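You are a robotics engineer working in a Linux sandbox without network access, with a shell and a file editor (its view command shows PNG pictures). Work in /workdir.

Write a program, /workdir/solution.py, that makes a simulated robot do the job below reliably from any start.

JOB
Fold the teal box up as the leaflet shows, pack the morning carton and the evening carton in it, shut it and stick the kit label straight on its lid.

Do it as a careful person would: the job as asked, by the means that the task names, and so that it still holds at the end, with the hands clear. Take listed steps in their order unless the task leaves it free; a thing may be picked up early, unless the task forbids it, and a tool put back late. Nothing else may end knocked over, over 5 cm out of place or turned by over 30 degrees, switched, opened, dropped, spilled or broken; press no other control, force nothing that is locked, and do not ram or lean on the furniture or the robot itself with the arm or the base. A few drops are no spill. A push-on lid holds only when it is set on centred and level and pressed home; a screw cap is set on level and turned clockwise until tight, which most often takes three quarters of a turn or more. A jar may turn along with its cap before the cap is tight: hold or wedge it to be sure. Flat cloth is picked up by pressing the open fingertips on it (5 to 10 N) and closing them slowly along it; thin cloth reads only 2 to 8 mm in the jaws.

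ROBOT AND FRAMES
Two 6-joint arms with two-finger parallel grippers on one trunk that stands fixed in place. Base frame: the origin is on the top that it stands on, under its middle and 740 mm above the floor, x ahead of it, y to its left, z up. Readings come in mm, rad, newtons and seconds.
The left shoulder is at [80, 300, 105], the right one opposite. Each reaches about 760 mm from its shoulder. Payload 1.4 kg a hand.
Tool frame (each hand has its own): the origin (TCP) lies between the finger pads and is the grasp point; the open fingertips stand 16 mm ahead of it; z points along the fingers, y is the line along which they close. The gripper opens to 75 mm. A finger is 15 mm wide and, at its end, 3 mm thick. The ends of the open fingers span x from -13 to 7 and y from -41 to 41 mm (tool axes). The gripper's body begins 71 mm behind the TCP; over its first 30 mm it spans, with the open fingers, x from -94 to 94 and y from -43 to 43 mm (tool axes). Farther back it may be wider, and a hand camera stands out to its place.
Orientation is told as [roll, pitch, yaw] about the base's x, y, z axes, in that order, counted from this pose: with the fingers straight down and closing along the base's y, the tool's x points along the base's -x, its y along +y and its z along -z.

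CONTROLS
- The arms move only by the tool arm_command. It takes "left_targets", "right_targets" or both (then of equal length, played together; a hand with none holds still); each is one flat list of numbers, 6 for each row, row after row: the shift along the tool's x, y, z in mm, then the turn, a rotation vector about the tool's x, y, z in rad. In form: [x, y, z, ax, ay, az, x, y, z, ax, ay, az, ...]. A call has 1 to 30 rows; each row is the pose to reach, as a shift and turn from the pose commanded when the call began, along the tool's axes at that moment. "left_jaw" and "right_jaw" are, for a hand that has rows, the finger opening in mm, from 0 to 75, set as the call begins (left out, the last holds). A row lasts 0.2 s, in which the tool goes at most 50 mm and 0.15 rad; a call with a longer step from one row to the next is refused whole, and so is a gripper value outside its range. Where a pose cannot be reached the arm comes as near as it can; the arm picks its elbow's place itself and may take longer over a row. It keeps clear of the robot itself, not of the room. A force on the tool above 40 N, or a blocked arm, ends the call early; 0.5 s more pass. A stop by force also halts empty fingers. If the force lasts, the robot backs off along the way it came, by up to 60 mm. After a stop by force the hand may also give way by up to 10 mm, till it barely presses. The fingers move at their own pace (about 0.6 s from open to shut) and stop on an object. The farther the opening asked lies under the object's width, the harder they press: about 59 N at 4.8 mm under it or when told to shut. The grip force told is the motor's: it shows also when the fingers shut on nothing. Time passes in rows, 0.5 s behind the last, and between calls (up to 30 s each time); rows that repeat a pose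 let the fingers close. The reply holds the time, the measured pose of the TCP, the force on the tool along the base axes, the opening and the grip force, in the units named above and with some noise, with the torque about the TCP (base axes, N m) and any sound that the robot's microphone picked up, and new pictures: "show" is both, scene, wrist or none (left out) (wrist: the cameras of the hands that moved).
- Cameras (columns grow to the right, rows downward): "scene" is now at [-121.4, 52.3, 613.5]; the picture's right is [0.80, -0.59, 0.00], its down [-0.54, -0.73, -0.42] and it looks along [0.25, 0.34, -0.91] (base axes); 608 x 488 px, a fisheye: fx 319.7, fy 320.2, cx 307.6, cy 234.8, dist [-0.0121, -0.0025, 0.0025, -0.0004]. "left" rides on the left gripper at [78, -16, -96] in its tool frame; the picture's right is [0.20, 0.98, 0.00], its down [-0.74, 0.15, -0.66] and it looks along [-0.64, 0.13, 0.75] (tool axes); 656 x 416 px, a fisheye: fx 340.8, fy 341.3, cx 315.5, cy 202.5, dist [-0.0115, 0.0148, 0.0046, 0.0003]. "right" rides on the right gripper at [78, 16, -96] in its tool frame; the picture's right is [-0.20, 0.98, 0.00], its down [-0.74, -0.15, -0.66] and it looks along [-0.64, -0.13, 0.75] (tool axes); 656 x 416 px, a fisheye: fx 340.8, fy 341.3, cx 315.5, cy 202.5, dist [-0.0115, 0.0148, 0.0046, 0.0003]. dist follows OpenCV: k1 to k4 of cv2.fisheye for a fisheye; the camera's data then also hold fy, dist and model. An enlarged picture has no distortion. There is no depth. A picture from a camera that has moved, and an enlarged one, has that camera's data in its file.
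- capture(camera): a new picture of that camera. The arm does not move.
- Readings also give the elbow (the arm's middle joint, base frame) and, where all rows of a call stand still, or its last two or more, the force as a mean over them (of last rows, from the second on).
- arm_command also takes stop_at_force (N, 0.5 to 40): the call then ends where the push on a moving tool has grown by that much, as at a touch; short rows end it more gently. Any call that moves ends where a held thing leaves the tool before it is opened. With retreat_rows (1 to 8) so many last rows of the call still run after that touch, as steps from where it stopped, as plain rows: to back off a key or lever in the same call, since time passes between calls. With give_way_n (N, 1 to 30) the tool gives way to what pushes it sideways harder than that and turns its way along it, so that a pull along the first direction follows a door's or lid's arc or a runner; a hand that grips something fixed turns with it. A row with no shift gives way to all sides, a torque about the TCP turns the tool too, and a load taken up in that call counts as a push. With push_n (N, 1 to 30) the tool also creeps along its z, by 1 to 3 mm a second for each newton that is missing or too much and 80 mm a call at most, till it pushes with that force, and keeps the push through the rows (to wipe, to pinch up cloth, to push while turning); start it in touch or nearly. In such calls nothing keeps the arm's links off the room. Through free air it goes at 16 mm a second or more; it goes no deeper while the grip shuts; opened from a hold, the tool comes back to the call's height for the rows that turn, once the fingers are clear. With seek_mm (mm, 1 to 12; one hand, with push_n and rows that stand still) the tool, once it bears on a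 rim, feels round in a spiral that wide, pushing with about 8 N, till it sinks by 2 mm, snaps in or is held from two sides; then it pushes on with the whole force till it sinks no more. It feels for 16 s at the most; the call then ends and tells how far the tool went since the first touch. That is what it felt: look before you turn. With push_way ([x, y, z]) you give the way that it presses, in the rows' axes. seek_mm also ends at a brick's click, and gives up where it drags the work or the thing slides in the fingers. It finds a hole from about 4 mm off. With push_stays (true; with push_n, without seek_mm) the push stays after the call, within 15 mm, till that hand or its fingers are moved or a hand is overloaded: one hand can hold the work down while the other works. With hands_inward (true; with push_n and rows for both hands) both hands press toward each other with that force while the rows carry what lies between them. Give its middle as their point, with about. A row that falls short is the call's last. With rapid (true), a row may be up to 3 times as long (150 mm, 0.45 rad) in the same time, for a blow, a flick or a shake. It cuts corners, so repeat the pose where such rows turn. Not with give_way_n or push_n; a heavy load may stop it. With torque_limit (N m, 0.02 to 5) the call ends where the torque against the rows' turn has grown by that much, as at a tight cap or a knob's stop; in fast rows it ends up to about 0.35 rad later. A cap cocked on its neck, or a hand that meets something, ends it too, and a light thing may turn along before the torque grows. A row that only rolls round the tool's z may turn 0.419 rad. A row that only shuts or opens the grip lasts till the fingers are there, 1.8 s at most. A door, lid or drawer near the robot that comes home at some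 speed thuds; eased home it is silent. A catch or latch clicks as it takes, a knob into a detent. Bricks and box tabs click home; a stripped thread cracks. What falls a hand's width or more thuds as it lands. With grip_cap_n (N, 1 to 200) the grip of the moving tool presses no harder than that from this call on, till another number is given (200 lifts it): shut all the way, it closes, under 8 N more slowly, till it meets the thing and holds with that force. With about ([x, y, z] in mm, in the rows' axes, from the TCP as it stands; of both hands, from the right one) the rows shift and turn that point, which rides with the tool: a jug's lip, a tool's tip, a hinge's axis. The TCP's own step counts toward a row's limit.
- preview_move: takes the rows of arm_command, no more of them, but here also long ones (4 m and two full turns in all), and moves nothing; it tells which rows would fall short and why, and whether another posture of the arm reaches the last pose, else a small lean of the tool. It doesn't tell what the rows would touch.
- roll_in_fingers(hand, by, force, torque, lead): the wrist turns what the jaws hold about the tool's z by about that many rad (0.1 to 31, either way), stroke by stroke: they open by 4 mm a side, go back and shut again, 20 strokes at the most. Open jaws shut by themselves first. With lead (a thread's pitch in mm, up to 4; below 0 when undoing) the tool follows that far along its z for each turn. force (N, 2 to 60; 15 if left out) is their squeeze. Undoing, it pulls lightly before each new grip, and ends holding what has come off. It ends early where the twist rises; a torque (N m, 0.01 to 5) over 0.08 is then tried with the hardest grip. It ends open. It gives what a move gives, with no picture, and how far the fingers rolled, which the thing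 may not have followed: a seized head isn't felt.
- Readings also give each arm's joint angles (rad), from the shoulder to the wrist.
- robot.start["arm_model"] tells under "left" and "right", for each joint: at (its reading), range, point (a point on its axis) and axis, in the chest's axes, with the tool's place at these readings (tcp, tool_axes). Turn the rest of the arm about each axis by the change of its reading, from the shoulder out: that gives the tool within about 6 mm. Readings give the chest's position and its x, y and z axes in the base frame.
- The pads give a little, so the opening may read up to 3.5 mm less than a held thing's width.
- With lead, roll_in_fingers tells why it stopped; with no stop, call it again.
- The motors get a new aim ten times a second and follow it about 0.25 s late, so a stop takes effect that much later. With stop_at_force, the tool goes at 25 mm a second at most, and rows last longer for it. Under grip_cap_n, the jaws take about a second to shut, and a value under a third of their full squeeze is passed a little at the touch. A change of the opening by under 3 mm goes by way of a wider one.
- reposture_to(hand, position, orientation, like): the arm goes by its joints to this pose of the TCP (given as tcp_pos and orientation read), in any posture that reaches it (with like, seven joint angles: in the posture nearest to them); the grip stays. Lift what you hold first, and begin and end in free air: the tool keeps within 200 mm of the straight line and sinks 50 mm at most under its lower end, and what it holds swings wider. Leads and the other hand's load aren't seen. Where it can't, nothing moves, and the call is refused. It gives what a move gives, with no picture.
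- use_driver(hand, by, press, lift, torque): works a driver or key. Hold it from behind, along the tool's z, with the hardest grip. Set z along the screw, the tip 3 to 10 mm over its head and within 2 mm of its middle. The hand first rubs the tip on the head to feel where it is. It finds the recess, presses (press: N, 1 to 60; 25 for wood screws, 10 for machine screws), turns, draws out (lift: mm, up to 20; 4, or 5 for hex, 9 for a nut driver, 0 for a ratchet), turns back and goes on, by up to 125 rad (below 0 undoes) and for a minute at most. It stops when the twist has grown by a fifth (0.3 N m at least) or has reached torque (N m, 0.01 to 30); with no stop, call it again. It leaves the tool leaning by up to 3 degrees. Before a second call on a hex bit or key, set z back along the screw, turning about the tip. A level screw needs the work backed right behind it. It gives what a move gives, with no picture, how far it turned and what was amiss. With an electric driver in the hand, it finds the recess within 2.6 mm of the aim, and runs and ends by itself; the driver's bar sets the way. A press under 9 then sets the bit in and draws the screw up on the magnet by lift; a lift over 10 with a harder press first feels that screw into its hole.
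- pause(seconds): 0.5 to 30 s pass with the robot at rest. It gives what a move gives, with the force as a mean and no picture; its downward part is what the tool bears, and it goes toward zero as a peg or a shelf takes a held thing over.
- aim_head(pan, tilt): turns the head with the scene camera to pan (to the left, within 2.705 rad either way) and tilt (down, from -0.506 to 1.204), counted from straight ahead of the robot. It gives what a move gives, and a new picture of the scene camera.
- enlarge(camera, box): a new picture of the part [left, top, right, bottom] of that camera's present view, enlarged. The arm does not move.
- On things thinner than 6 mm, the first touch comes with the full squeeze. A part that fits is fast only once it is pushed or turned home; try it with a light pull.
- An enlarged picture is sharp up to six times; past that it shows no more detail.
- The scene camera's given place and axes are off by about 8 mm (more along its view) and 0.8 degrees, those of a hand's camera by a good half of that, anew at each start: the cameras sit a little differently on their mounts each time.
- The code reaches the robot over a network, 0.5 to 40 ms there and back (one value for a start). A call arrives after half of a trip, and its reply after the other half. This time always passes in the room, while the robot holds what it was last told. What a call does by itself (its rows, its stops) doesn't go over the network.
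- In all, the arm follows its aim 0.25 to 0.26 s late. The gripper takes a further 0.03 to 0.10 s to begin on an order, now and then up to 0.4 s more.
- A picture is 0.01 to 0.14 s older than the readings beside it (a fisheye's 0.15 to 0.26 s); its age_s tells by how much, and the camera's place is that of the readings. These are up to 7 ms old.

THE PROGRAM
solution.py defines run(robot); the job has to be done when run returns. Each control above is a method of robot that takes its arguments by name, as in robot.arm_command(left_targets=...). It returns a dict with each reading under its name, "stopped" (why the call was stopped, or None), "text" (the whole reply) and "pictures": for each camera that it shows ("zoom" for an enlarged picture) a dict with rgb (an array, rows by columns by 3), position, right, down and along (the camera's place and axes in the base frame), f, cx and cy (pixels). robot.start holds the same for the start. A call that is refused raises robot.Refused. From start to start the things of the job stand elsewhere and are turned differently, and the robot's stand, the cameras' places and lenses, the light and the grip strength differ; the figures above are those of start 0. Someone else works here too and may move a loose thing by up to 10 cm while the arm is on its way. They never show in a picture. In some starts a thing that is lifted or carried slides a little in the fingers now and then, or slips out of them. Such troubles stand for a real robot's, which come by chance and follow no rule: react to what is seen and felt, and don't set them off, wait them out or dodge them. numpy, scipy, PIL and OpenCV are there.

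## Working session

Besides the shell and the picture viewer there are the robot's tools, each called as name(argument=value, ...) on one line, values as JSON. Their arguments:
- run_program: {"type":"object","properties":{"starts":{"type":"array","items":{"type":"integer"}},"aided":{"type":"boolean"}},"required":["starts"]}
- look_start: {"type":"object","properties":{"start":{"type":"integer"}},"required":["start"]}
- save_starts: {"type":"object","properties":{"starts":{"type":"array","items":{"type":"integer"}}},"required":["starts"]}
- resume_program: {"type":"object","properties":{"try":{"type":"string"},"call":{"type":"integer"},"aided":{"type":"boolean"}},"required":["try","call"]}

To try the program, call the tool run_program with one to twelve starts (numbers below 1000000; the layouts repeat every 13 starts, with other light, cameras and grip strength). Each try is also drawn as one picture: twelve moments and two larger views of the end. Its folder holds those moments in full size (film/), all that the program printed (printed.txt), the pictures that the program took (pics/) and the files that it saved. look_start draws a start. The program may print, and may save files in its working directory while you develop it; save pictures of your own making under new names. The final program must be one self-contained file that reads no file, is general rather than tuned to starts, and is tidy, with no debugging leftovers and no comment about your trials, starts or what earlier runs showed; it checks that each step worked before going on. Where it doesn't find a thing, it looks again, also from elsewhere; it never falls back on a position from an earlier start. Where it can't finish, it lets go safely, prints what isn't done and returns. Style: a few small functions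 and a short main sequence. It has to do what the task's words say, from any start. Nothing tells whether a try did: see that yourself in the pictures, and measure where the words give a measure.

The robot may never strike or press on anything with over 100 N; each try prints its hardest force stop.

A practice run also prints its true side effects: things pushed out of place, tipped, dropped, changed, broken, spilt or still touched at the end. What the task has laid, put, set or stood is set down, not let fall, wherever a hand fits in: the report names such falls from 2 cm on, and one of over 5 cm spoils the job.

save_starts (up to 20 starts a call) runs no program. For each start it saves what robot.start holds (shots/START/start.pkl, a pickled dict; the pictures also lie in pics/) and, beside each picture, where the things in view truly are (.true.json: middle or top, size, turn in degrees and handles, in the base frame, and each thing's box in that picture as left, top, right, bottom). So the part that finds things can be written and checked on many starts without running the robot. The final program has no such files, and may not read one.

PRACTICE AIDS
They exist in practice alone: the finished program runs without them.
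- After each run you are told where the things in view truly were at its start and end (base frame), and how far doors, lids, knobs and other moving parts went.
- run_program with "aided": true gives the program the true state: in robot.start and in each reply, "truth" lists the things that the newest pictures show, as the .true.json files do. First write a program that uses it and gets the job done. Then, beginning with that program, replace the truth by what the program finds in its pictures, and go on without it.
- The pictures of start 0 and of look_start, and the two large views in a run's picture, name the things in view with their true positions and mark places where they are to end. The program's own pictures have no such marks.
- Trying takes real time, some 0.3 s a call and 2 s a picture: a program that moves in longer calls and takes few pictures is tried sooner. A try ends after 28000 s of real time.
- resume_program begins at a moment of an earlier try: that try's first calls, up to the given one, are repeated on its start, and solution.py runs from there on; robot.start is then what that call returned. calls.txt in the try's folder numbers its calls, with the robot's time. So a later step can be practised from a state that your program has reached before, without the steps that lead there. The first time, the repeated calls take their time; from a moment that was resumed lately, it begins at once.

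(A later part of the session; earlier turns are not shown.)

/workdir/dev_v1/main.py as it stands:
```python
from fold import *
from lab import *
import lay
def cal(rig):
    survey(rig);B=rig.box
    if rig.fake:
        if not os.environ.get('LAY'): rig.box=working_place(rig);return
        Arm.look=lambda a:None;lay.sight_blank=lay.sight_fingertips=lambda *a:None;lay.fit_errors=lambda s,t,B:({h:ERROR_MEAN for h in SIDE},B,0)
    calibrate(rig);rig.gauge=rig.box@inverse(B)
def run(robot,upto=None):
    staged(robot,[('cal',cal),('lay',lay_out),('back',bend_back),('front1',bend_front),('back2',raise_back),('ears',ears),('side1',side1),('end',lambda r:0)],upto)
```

```bash
cd /workdir/dev; wc -l kin.py box.py see.py cal.py rig.py find.py plan.py lay.py fold.py side.py pack.py lid.py label.py main.py; cat plan.py lay.py
```

```text
   229 kin.py
    82 box.py
   219 see.py
    65 cal.py
   303 rig.py
   107 find.py
   122 plan.py
   127 lay.py
   204 fold.py
   145 side.py
    74 pack.py
    97 lid.py
   135 label.py
   204 main.py
  2113 total
from find import *

# ---- Choosing the box's place by rehearsing a step ----

# The mast and the arms' feet as posts; flat card slides under them.
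FEET = np.array([(18, 0, 26, 400, 0.25), (60, 300, 44, 150, 0), (60, -300, 44, 150, 0)])


class StandIn(Arm):
    """An arm that only notes the stations that it is sent to."""

    pose = property(lambda self: self.goal)
    felt = property(lambda self: self.push)

    def travel(self, station, jaw=None):
        self.release()
        self.rig.play({self: self.way([station], 999)[-1:]}, jaw)

    def park(self):
        self.release()
        self.rig.busy.pop(self.hand, None)


class Rehearsal(Rig):
    """Goes through a step without the robot, to tell how much room the arms would have with the box at other places."""

    def __init__(self, rig, hand, step):
        super().__init__(rig.robot)
        self.real, self.folds, self.borders, self.walls = rig, dict(rig.folds), 0 * LANES, rig.walls
        self.arms, self.busy, self.moments = {hand: StandIn(self, hand) for hand in SIDE}, {}, []
        self.shapes = {tuple(self.folds.items())}
        self.swept = {}
        step(self.arms[hand])
        for arm in self.in_turn():
            arm.park()

    def check(self, good, complaint):
        pass

    def call(self, control, **arguments):
        pass

    def will_sweep(self, **folds):
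        self.swept = folds

    def play(self, paths, jaw=None, cap=200):
        self.shapes.add(tuple(self.folds.items()))
        rim = np.vstack([folded({**self.folds, **folds})[::6] for folds in [{}] + [self.swept] * bool(self.swept)])
        tall = rim[rim[:, 2] > 100]
        for arm, path in paths.items():
            arm.jaw = arm.jaw if jaw is None else jaw
            for arm.goal, arm.push in path[::-5][::-1]:
                self.busy[arm.hand] = arm.goal, arm.push, arm.jaw
                self.moments.append((dict(self.busy), tall))

    def room(self, places):
        rooms, known = [], {}
        for moment, tall in self.moments:
            for hand, (T, push, jaw) in moment.items():
                if id(T) not in known:
                    arm = self.real.arms[hand]
                    q = arm.joints(places @ T)
                    # The robot keeps clear of itself by the poses that it is told, which lead by what the joints give.
                    led = q + give(hand, q, places[..., :3, :3] @ push)
                    known[id(T)] = own = balls(hand, np.stack([joints(hand, places @ T), led]))
                    rooms += [arm.room(places @ T, jaw), leeway(led) + 12, body_gap(own[1])]
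                if len(tall) and (id(T), len(tall)) not in known:
                    known[id(T), len(tall)] = card = as_balls(carry(places[..., None, :, :], tall))
                    rooms.append(gap(known[id(T)][0][FOREARM_BALLS], card) + 5)
            if len(moment) == 2:
                rooms.append(gap(*(known[id(T)][..., :13, :] for T, *_ in moment.values())).min(0))
        self.rooms = rooms  # dev
        return np.min(rooms, 0)


def crowding(places, points, posts):
    """How badly points of the box would be in the way of posts at each of the places; low posts matter less."""
    spots = as_balls(carry(places[..., None, :, :], points))
    return np.max([((25 - post_gap(spots, post[None])) / 10) ** 3 * min(post[3] / 60, 1) for post in posts], 0, initial=0)


def overhang(rig, places, points):
    """How far points of the box lie beyond the free table."""
    spots = carry(places[..., None, :, :], np.array(points, float))
    return (spots[..., 0] - np.interp(spots[..., 1], LANES, rig.borders)).max(-1)


def ill_luck(rig, attempt, places):
    """How often an attempt has gone wrong with the box at about each of the places."""
    return sum(np.exp(-length(place_of(inverse(B) @ places) / [30, 30, 0.2]) ** 2) for failed, B in rig.mishaps if failed == attempt)


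def judge(rig, hand, step, spare=8):
    """A function that tells how good places of the box are for a step: by the room, up to 15, less what speaks against them."""
    rehearsal = Rehearsal(rig, hand, step)
    rims = np.array([folded(dict(folds))[::5] for folds in rehearsal.shapes])
    passed, raised = (np.unique(np.vstack(points), axis=0) for points in (rims, rims[:, rims[..., 2].max(0) > 15]))

    def merit(places):
        over = overhang(rig, places, [(-70, 51.5, 0), (70, 51.5, 0)]) + spare
        against = crowding(places, passed, rig.obstacles()) + crowding(places, raised, FEET) + 2 * np.maximum(over, 0)
        return np.minimum(rehearsal.room(places), 15) - against - 6 * ill_luck(rig, (step, hand), places)

    return merit


def all_of(*merits):
    return lambda places: np.min([merit(places) for merit in merits], 0)


def any_of(*merits):
    return lambda places: np.max([merit(places) for merit in merits], 0)


def best_place(rig, merit, start):
    """The best merit that a random search finds not needlessly far from a start, and its place."""
    found = start
    for spread in (1, 1, 0.4, 0.15):
        others = place_of(found) + spread * rig.chance.uniform(-1, 1, (250, 3)) * [70, 200, 0.6]
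        places = np.concatenate([[found], place(*others.T)])
        score, found = best(zip(merit(places) - length(place_of(inverse(start) @ places) * [0.02, 0.02, 3]), places))
    return score, found
from plan import *

# ---- The flat blank: learning the arms' errors from it, and laying it out ----

# The middle and the mean radius of its friction on the table.
BALANCE, SPREAD = np.array([0.0, 50.0, 0.0]), 125.0
# Spots on the right half of its edge where a fingertip may push it, with the way inward.
EDGES = [(20, -110.3, 0, 1), (70, -110.3, 0, 1), (131, -78, -1, 0), (185, -47, 0, 1), (210.5, -28, -1, 0), (210.5, 28, -1, 0),
         (185, 47, 0, -1), (131, 78, -1, 0), (127, 170, -1, 0), (105, 194, -0.33, -0.94), (73, 230, -1, 0), (30, 262, 0, -1)]


def viewpoints(arm, count):
    """Widely differing poses above the middle of the table, from each of which the hand's camera sees much of the blank."""
    rig = arm.rig
    rim, middle = carry(rig.box, RIM_POINT[::3]), [215, 0.5 * rig.box[1, 3] + 60 * SIDE[arm.hand], 0]

    def draw(roll):
        p = middle + rig.chance.uniform([-110, -130, 50], [110, 130, 115])
        away = unit((p - [60, 300 * SIDE[arm.hand], 0]) * [1, 1, 0])
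        lean = rig.chance.uniform(-0.1, 0.9) * away + rig.chance.uniform(-0.5, 0.5) * np.cross(away, Z)
        return aim(p, lean - Z, -away) @ turn("z", roll + rig.chance.uniform(-0.3, 0.3))

    for roll in np.linspace(-1.5, 1.5, count):
        poses = np.array([draw(roll) for _ in range(300)])
        poses = poses[arm.room(poses) > 28][:12]
        cameras = (poses @ mount(arm.hand))[:, None]
        rays = unit(carry(inverse(cameras), rim))
        seen = (rays[..., 2] > 0.6) & (np.abs(rays[..., 1] + 0.15) < 0.4)
        yield from poses[np.argsort((seen * unit(cameras[..., :3, 3] - rim)[..., 2]).sum(1))[-1:]]


def calibrate(rig):
    """Learns the errors of both arms and of the head's camera, and the blank's exact place, from their views of it."""
    sights, tips, before = {}, {}, rig.box
    for hand, arm in rig.arms.items():
        looks = []
        for T in viewpoints(arm, 11):
            arm.travel(T, jaw=OPEN)
            looks.append((arm.look(), arm.q))
        arm.park()
        sights[hand] = [(q, *sight) for view, q in looks if (sight := sight_blank(view, rig.box))]
        rig.note(f"sights {len(sights[hand])} of {len(looks)}")  # dev
        rig.check(len(sights[hand]) > 5, f"the {hand} hand's camera hardly sees the box")
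        tips[hand] = looks[0][0], sight_fingertips([view for view, _ in looks], mount(hand))
    locate(rig)
    rig.check(length(place_of(inverse(before) @ rig.box)) < 12, "the box was moved while the hands looked at it")
    errors, blank, rest = fit_errors(sights, tips, rig.box)
    sight = sight_blank(view := look_at(rig, rig.card()), rig.box)
    rig.note(f"calibrated {rest:.2f}")  # dev
    rig.check(sight and rest < 4, "the cameras' views of the box do not agree")
    rig.box, rig.scene_error = blank, rig.scene_error @ inverse(view.pose) @ blank @ sight[0]
    for hand, arm in rig.arms.items():
        arm.errors = errors[hand]


def list_pushes(edges):
    """The ways to push the blank: the spot on its edge, the direction and how the blank then moves, step by step."""
    pushes = []
    for (x, y, dx, dy), s, slant in itertools.product(edges, (1, -1), (-0.3, 0, 0.3)):
        spot, way = np.array([s * x, y, 0.0]), carry(turn("z", slant), [s * dx, dy, 0])
        spin = np.cross(spot - BALANCE, way) / (SPREAD**2 + np.sum((spot - BALANCE) ** 2))
        step = shift(*spot + 8 * way) @ turn("z", 8 * spin[2]) @ shift(*-spot)
        pushes.append((spot, way, [np.linalg.matrix_power(step, n) for n in range(26)]))
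    return [np.array(column) for column in zip(*pushes)]


def pushing_pose(arm, spot, way, places):
    """The room for it and the pose in the blank's frame with which trailing fingertips can follow it through the places."""
    across = np.cross(way, Z)
    poses = np.array([aim(spot, lean * across - trail * way - Z, camera) for trail in (0.15, 0.4)
                      for lean in (-0.6, -0.3, 0, 0.3, 0.6) for camera in (across, -across, way)])
    poses = poses @ shift(np.where(poses[:, 2, 0] > 0, 5, -5.8), 0, -16.3)
    ends = np.array([places[0] @ shift(*-20 * way), places[-1]])
    return best(zip(arm.room(np.vstack([ends, shift(z=40) @ ends, places[::4]])[:, None] @ poses).min(0), poses))


def plan_push(rig, goal):
    """The push that brings the blank nearest to the goal: its spot's number, arm, pose and direction, and the places passed."""
    spots, ways, steps = list_pushes([edge for edge in EDGES if edge[1] < 51 or not rig.folds.get("back")])
    places = rig.box @ steps
    off = length(carry(places, BALANCE) - carry(goal, BALANCE))
    rearmost = carry(places[..., None, :, :], RIM_POINT[RIM_CORNER])[..., 0].min(-1)
    risk = 7 * np.sqrt(crowding(places, folded(rig.folds)[::5], rig.obstacles()))
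    # The longer the push, the less sure is where it ends.
    over = overhang(rig, places, [BALANCE]) + 36 + 1.2 * np.arange(26)
    risk += 4 * np.maximum(over, 0) + 40 * np.maximum(over - np.maximum(over[:, :1], 0), 0) + 5 * np.maximum(-110 - rearmost, 0)
    cost = np.hypot(0.8 * off, 150 * place_of(inverse(goal) @ places)[..., 2]) + 0.3 * off
    cost += risk + 2 * np.maximum.accumulate(risk, 1) + [[150 * ill_luck(rig, i // 3, rig.box)] for i in range(len(spots))]
    for i, n in zip(*np.unravel_index(np.argsort(cost[:, 1:], None), (len(spots), 25))):
        for arm in sorted(rig.arms.values(), key=lambda arm: arm.side * carry(rig.box, spots[i])[1]):
            room, T = pushing_pose(arm, spots[i], ways[i], places[i, :n + 2])
            if room > 10:
                return int(i) // 3, arm, T, ways[i], places[i, :n + 2]
    raise Trouble("the flat box lies out of reach")


def push_blank(arm, T, way, places):
    rig, poses = arm.rig, np.vstack([[places[0] @ shift(*-16 * way)], places @ shift(*-2 * way)]) @ T
    pushes = np.vstack([0 * Z, 0 * Z, 1.2 * places[1:, :3, :3] @ way]) - 0.6 * Z
    # Beyond the table's edge the card droops, so the fingertips go lower there.
    poses = shift(z=-np.clip(0.4 * (overhang(rig, poses, [TIP]) - 15), 0, 10)) @ poses
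    arm.travel(shift(z=40) @ poses[0], jaw=1)
    arm.will_leave()
    arm.move(shift(z=8) @ poses[0], *zip(poses, pushes), step=9)
    rig.note(f"pushed {len(places)} {place_of(places[-1]) * [1, 1, 57.3]}", arm)  # dev
    arm.leave(shift(z=12) @ places[-1] @ shift(*-6 * way) @ T, shift(z=40) @ places[-1] @ T)
    rig.box = places[-1]
    arm.park()
    locate(rig)


def lay_out(rig, steps):
    """Pushes the blank to a place that suits the steps, with its lid pointing away from the robot."""
    merit = all_of(*(any_of(*(judge(rig, hand, step, 35) for hand in SIDE)) for step in steps))
    start = rig.box if rig.box[0, 1] > 0.6 else place(np.median(rig.borders) - 110, rig.box[1, 3] / 2, -np.pi / 2)
    _, goal = best_place(rig, lambda places: merit(places) - 30 * (1 - places[..., 0, 1]) - (110 - places[..., 0, 3]).clip(0) / 4, start)
    for pushes in range(16):
        rig.note(f"goal {place_of(goal) * [1, 1, 57.3]} {merit(goal):.0f} now {merit(rig.box):.0f}")  # dev
        if merit(rig.box) > merit(goal) - 6 - pushes:
            return
        number, arm, T, way, places = plan_push(rig, goal)
        rig.mishaps.append((number, rig.box))
        push_blank(arm, T, way, places)
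        start, end, now = carry(np.array([places[0], places[-1], rig.box]) @ T, TIP)
        if length(now - start) > 0.3 * length(end - start):
            rig.mishaps.pop()
    raise Trouble("the flat box could not be brought between the arms")
```

```bash
cd /workdir/dev; cat main.py pack.py lid.py
```

```text
from label import *

# ---- The job ----

# A picture that shows something unforeseen may also leave the reckoning without an answer.
MISHAPS = (Trouble, ValueError, IndexError, cv2.error)


def list_holds(rig):
    """The ways to hold the box, as arm and grip, each with a function that tells how good places of the box are for it."""
    return {(arm, grip): judge(rig, hand, lambda stand_in: take_hold(stand_in, grip)) for hand, arm in rig.arms.items()
            for grip in [on_front] + [on_side] * int(rig.folds.get(hand + " outer", 0) > 80)}


def slide(arm, grip, merit, goal):
    """Takes hold of the box and slides it to a goal, by way of a place that leaves the arm room."""
    def worst(places):
        return np.min([merit(blend(end, places, share)) for end in (start, goal) for share in (0.35, 0.7)] + [merit(places)], 0)

    take_hold(arm, grip)
    start, held = arm.rig.box, inverse(arm.rig.box) @ arm.goal
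    if worst(halfway := blend(start, goal, 0.5)) < 6:
        halfway = best_place(arm.rig, worst, halfway)[1]
    try:
        arm.move(*shift(z=2) @ [start, halfway, goal] @ held, (goal @ held, -8 * Z), step=12)
    finally:
        arm.rig.box = place(*place_of(arm.goal @ inverse(held)))
    arm.rig.note(f"slid {place_of(goal) * [1, 1, 57.3]}", arm)  # dev
    locate(arm.rig)


def move_box(rig, holds, goal, worker):
    """Slides the box to a goal, by preference not with the working hand; if need be the grip is changed on the way."""
    def liking(first, last):
        room = min(holds[first](rig.box), holds[last](goal), 6)
        return room + 3 * (first == last) + (first[0].grip is first[1]) + (last[0].hand != worker) + (last[1] is on_side) / 2

    first, last = max(itertools.product(holds, holds), key=lambda pair: liking(*pair))
    if first != last:
        slide(*first, holds[first], best_place(rig, all_of(holds[first], holds[last]), goal)[1])
    slide(*last, holds[last], goal)


def perform(rig, step, hands, panels, *demands):
    """Takes a step with the hand that has most room for it, if need be with the box at a better place."""
    merits = {hand: all_of(judge(rig, hand, step), *demands) for hand in hands}
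    score, hand = best((merit(rig.box), hand) for hand, merit in merits.items())
    rig.note(f">> {step.__name__} {hand} {score:.0f}")  # dev
    if score < 8 and rig.folds.get("front", 0) > 30 > rig.folds.get("lid", 0):
        holds = list_holds(rig)
        better, goal, other = best((*best_place(rig, all_of(merit, any_of(*holds.values())), rig.box), hand) for hand, merit in merits.items())
        rig.note(f"better {other} {better:.0f} {place_of(goal) * [1, 1, 57.3]}")  # dev
        if better > score + 3:
            hand = other
            move_box(rig, holds, goal, hand)
    rig.mishaps.append(((step, hand), rig.box))
    step(rig.arms[hand])
    rig.mishaps.pop()
    for arm in (rig.arms[hand], rig.arms[hand].other):
        if not arm.grip:
            arm.park()
    locate(rig, panels)
    rig.save(rig.stage)  # dev


def fold(rig, panel, least, step):
    """Folds a panel unless it stands at an angle already, and once more if it springs back too far."""
    for slack in (0, 4):
        if rig.folds.get(panel, 0) < least - slack:
            perform(rig, step, [hand for hand in SIDE if hand in panel] or SIDE, [panel])
    rig.check(rig.folds[panel] > least - 12, f"the {panel} panel springs back")


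def get_bearings(rig):
    survey(rig)
    calibrate(rig)
    survey(rig)
    locate(rig)


def fold_walls(rig):
    """Before a standing leaflet there is no room to tip the box until its lid is raised all the way."""
    if not rig.folds.get("back"):
        lay_out(rig, [lift_lid, bend_back] + ([] if rig.walls else [bend_front, grip_front]))
        rig.save(rig.stage)  # dev
    fold(rig, "back", 8, lift_lid)
    fold(rig, "back", 35, bend_back)
    if rig.folds.get("front", 0) < 30 and not rig.folds.get("base"):
        if rig.walls and rig.folds["back"] < 60:
            lay_out(rig, [raise_back])
            fold(rig, "back", 60, raise_back)
        lay_out(rig, [bend_front, grip_front])
    fold(rig, "front", 35, bend_front)
    fold(rig, "back", 68, raise_back)


def first_hand(rig):
    """The hand on whose side the box had better be closed first."""
    def worst(hand, other):
        return min(best_place(rig, judge(rig, *task), rig.box)[0]
                   for task in ((hand, raise_side), (hand, close_first_side), (other, close_second_side)))

    return max(itertools.permutations(SIDE), key=lambda hands: worst(*hands))


def ears(hand):
    return [hand + " front ear", hand + " back ear"]


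def fold_ears(rig, hand):
    for ear, step in zip(ears(hand), (fold_front_ear, fold_back_ear)):
        fold(rig, ear, 78, step)


def fold_side(rig, hand, close):
    """The far ears serve to prop the walls, so they are folded first, and anew if they have been splayed."""
    for side in (rig.arms[hand].other.hand, hand):
        if rig.folds.get(side + " outer", 0) < 30:
            fold_ears(rig, side)
    if rig.folds.get(hand + " outer", 0) < 30:
        fold(rig, hand + " outer", 36, raise_side)
    if not rig.arms[hand].clicked or rig.folds[hand + " outer"] < 75:
        perform(rig, close, [hand], [hand + " outer"])
    rig.check(rig.folds[hand + " outer"] > 75, f"the {hand} side springs open")
    rig.folds.update(dict.fromkeys(side_panels(hand) + ears(hand), 90))


def pack_carton(rig, name, height):
    rig.park()
    if name in rig.things or not is_packed(rig, name, height):
        pack(rig, name, height)
        rig.park()
        rig.check(is_packed(rig, name, height), f"the {name} carton is not in the box")


def shut_box(rig):
    if 28 < rig.folds.get("lid", 0) < 60:
        perform(rig, fold_tuck, SIDE, ["lid", "tuck"])
    if rig.folds.get("lid", 0) < 60:
        for hand in SIDE:
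            fold(rig, hand + " wing", 86, fold_wing)
        fold(rig, "tuck", 45, fold_tuck)
    perform(rig, shut_lid, SIDE, ["lid"], suits_label(rig))
    rig.check(rig.folds["back"] + rig.folds["lid"] > 174, "the lid springs open")


def stick_label(rig):
    arm, spot, camera = take_label(rig)
    locate(rig)
    target = lay_label(arm, spot, camera)
    smooth_label(arm)
    rig.park()
    find_label(rig, target)


def let_go(rig):
    """Gets both hands clear, whatever has just stopped them."""
    for _ in range(4):
        try:
            for arm in rig.arms.values():
                arm.load = []
            return rig.park()
        except Trouble:
            rig.note(f"while letting go: {__import__('sys').exc_info()[1]}")  # dev
            continue


def persist(rig, stage, *arguments, panels=(), tries=4):
    """Does a stage of the job; after a mishap it lets go, looks at the box and at these panels and takes the stage up again."""
    if rig.skip(stage, arguments): return  # dev
    for tried in range(tries):
        try:
            if tried and rig.borders is not None:
                locate(rig, panels)
            return stage(rig, *arguments)
        except MISHAPS:
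            rig.failed()  # dev
            let_go(rig)
            if tried == tries - 1:
                raise


def fold_up(rig):
    persist(rig, get_bearings)
    persist(rig, fold_walls, panels=["base", "back", "front"], tries=8)
    first, second = first_hand(rig)
    first, second = rig.__dict__.setdefault("order", (first, second))  # dev
    for hand, close in ((first, close_first_side), (second, close_second_side)):
        persist(rig, fold_side, hand, close, panels=side_panels(hand) + ears(hand) + ears(second), tries=8)


def run(robot):
    rig, undone = Rig(robot), ["folding the box up", "packing the cartons", "shutting the box", "sticking the label on"]
    try:
        fold_up(rig)
        del undone[0]
        persist(rig, pack_carton, "morning", CARD)
        persist(rig, pack_carton, "evening", CARD + TOPS["morning"])
        del undone[0]
        persist(rig, shut_box, panels=["lid", "tuck", "left wing", "right wing"])
        del undone[0]
        persist(rig, stick_label)
    except MISHAPS as mishap:
        print(f"Stopped: {mishap}. Not done: {', '.join(undone)}.")
from side import *

# ---- The cartons ----


def approach(rig, name, plan):
    """Brings a hand before a thing as planned, and follows the thing until the hand's camera finds it where it should be."""
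    for _ in range(5):
        thing = rig.things.pop(name) if name in rig.things else search(rig, [name])[name]
        arm, jaw, before, *details = plan(thing)
        rig.things[name] = thing
        arm.other.park()
        arm.travel(thing @ before, jaw=jaw)
        seen = recognise(view := arm.look(), name, rig.things.pop(name), 130)
        rig.note(f"hand sees {name} {view.score:.2f} {None if seen is None else place_of(inverse(thing) @ seen) * [1, 1, 57.3]}")  # dev
        if seen is not None:
            rig.things[name] = seen
            if length(place_of(inverse(thing) @ seen) * [1, 1, 60]) < 14:
                return arm, *details
    raise Trouble(f"the hand's camera does not find the {name}")


def carton_grasp(rig, carton, height):
    """The arm that has most room for a carton, its grasp in the carton's frame and its pose when it puts it in the box."""
    options, card = [], as_balls(rig.card())
    flip, skew, tilt = grid((0, np.pi), (-0.25, 0, 0.25), (-0.12, 0, 0.12))

    def room(arm, poses):
        poses = np.stack([poses, shift(z=90 - poses[:, 2, 3]) @ poses])
        return np.minimum(arm.room(poses, OPEN), gap(balls(arm.hand, joints(arm.hand, poses))[..., 1:5, :], card) + 8).min(0).clip(max=25)

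    for arm, lean, along in itertools.product(rig.arms.values(), np.arange(-0.3, 0.65, 0.15), (-15, 0, 15)):
        grasp = shift(along) @ turn("y", lean) @ aim([0, 0, 16], -Z, X)
        takes = shift(z=-12) @ turn("z", flip + skew) @ turn("x", tilt) @ grasp
        puts = shift(0, 5, height + 5) @ turn("z", np.array([0, np.pi])) @ grasp
        # The closing fingers set a carton straight that they meet a little askew.
        a, take = best(zip(room(arm, carton @ takes) - 25 * (abs(skew) + abs(tilt)), takes))
        b, put = best(zip(room(arm, rig.box @ puts), puts))
        options.append((min(a, b) - 5 * abs(lean - 0.2) - 0.2 * abs(along), arm, OPEN, shift(z=50) @ take, take, put))
    rig.note(f"grasp {best(options)[0]:.0f} {best(options)[1].hand}")  # dev
    return best(options)[1:]


def bring_to_box(arm, station):
    """Brings a hand to a station in the box's frame, and follows the box if it is then found elsewhere."""
    for _ in range(3):
        before = arm.rig.box
        arm.travel(before @ station)
        locate(arm.rig)
        if length(place_of(inverse(before) @ arm.rig.box)) < 12:
            return
    raise Trouble("the box does not stay in its place")


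def pack(rig, name, height):
    arm, take, put = approach(rig, name, lambda carton: carton_grasp(rig, carton, height))
    take, above = rig.things.pop(name) @ take, shift(z=100 - put[2, 3]) @ put
    before = shift(y=-45) @ above
    arm.move(shift(z=45) @ take, shift(z=15) @ take, take, step=10)
    arm.pinch(40, 39, 49)
    arm.load = [(4, x, 0, 8, 30) for x in (-25, 25)]
    arm.rise(55)
    bring_to_box(arm, before)
    rig.check(39 < arm.width < 49, f"the {name} carton has slipped out")
    arm.move(*rig.box @ [above, shift(z=10) @ put, put], (rig.box @ put, -2 * Z), step=10)
    rig.note("put", arm)  # dev
    arm.load = []
    arm.move(arm.goal, jaw=54, rest=3)
    arm.leave(*rig.box @ [above, before])


def is_packed(rig, name, height):
    seen = recognise(look_at(rig, rig.card()), name, rig.box @ shift(0, 5, height + TOPS[name]), 45)
    return seen is not None and (np.abs(carry(inverse(rig.box) @ seen, outline(name))[:, :2]) < [82, 55]).all()
from pack import *

# ---- The lid ----


def fold_wing(arm):
    take_hold(arm.other, on_side)
    lid = panel_frames(arm.rig.folds)["lid"]

    def at(angle, shifted=0, force=0):
        way = lid[:3, :3] @ ray(X, Z, angle + 90)
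        where = carry(lid, (76.6, 151, 1.5) + 38 * ray(X, Z, angle)) - 6 * way
        return arm.at(where + shifted, (52, np.interp(angle, [0, 70], [16, 35]), np.interp(angle, [70, 130], [0, 80])), TIP, force * way)

    fold_flap(arm, arm.hand + " wing", at, 2.1, 158)


def fold_tuck(arm):
    """Bends the tuck flap so far alone that it stays springy enough to hold the lid shut; a lid that leans is bent back."""
    def at(lid, tuck, back=0):
        flap = panel_frames({**folds, "lid": lid, "tuck": tuck})["tuck"] @ shift(0, 210, 1.5) @ turn("x", -np.pi / 2)
        return arm.at((55, 0, 28), (55, 0, 90), (0.5, 0, 16 + back), box=arm.rig.box @ flap)

    take_hold(arm.other, on_side)
    folds = arm.rig.folds
    start = folds.get("lid", 0), folds.get("tuck", 0)
    bent, end = (-0.2 * start[0], 100), (0.2 * start[0], 59)
    arm.travel(at(*start, 50), jaw=50)
    arm.move(at(*start), step=14)
    arm.pinch(30, 1, 6)
    arm.move(*[at(*angles) for angles in np.linspace(start, bent, 21)])
    arm.rig.note("turned", arm)  # dev
    arm.rig.call("pause", seconds=7)
    arm.move(*[at(*angles) for angles in np.linspace(bent, end, 9)])
    folds["lid"], folds["tuck"] = end
    arm.will_leave((at(*end, 50), 14))


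def on_lid(arm, x, y, above=0, force=0, stance=(35, 10, 0)):
    return arm.at((x, y, LID_TOP + 1.5 + above), stance, TIP, -force * Z)


def hold_rim(arm):
    def at(above, force=0):
        return arm.at((85.5, -12, 62 + above), (45, 10, 0), (3, -2, 16), -force * Z)

    arm.rig.park()
    locate(arm.rig)
    arm.travel(at(30), jaw=1)
    arm.land(at(8), at(0), at(0, 3))
    arm.move(at(0, 13))
    arm.rig.note("rim held", arm)  # dev
    arm.will_leave((at(30), 1))


def draw_lid(arm):
    """A fingertip on the tuck flap first creases the lid, then bends the flap under and draws it in behind the front wall."""
    def at(state, shifted=0):
        back, lid, tuck, spot, force, pull = state
        flap = panel_frames({"back": back, "lid": lid, "tuck": tuck})["tuck"]
        return arm.at(carry(flap, (0, 210 + spot, 0)) + shifted, (35, 30, 90), (5.8, -2.5, 16), flap[:3, :3] @ (0, pull, force))

    hold_rim(arm.other)
    back, lid, tuck = (arm.rig.folds.get(name, 0) for name in ("back", "lid", "tuck"))
    start, begun, creased = (back, lid, tuck, 16, 0.4, 0), (90, lid + 6, 70, 16, 1.8, 0.6), (90, 70, 70, 16, 1.6, 0.5)
    eased, bent, drawn = (88, 40, 56, 29, 0, 0), (90, 46, 110, 29, 3, 0), (90, 71, 110, 29, 3, 0.7)
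    arm.travel(at(start, 25 * Z)[0], jaw=1)
    arm.move(at(start), at(begun), step=7)
    follow(arm, at, np.linspace(begun, creased, 16), 4, 10)
    arm.rig.call("pause", seconds=7)
    arm.leave(*[at(state) for state in np.linspace(creased, (86, 33, 52, 16, 0, 0), 8)], at((86, 35, 52, 29, 0, 0)))
    arm.rig.note("eased", arm)  # dev
    follow(arm, at, np.r_[np.linspace(eased, bent, 12), np.linspace(bent, drawn, 12)], 4, 6)
    arm.rig.call("pause", seconds=4)
    arm.rig.folds.update(back=90, lid=70, tuck=100)
    arm.leave(at((90, 71, 97, 29, 0, 0)), at((90, 71, 97, 29, 0, 0), (0, -22, 10)), step=5)
    arm.rig.note("drawn", arm)  # dev


def shut_lid(arm):
    def at(angle, above=0, force=0):
        _, y, z = (0, 51.5, 1.5 + above) + 84 * ray(Z, -Y, angle)
        return on_lid(arm, 10, y, z, force)

    rig = arm.rig
    if rig.folds.get("lid", 0) < 60:
        draw_lid(arm)
        arm.park()
        locate(rig, ["lid", "tuck"])
    start = rig.folds["back"] + rig.folds["lid"] - 90
    rig.check(start > 58, "the tuck flap has not gone in")
    arm.travel(at(start, 30), jaw=1)
    arm.move(at(start, 8), *[at(angle, 0, 2) for angle in np.linspace(start, 90, 7)], at(90, 0, 9), step=8)
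    rig.call("pause", seconds=8)
    rig.note("pressed", arm)  # dev
    arm.leave(at(90), at(90, 35))
    rig.folds.update(lid=90, tuck=90)
```

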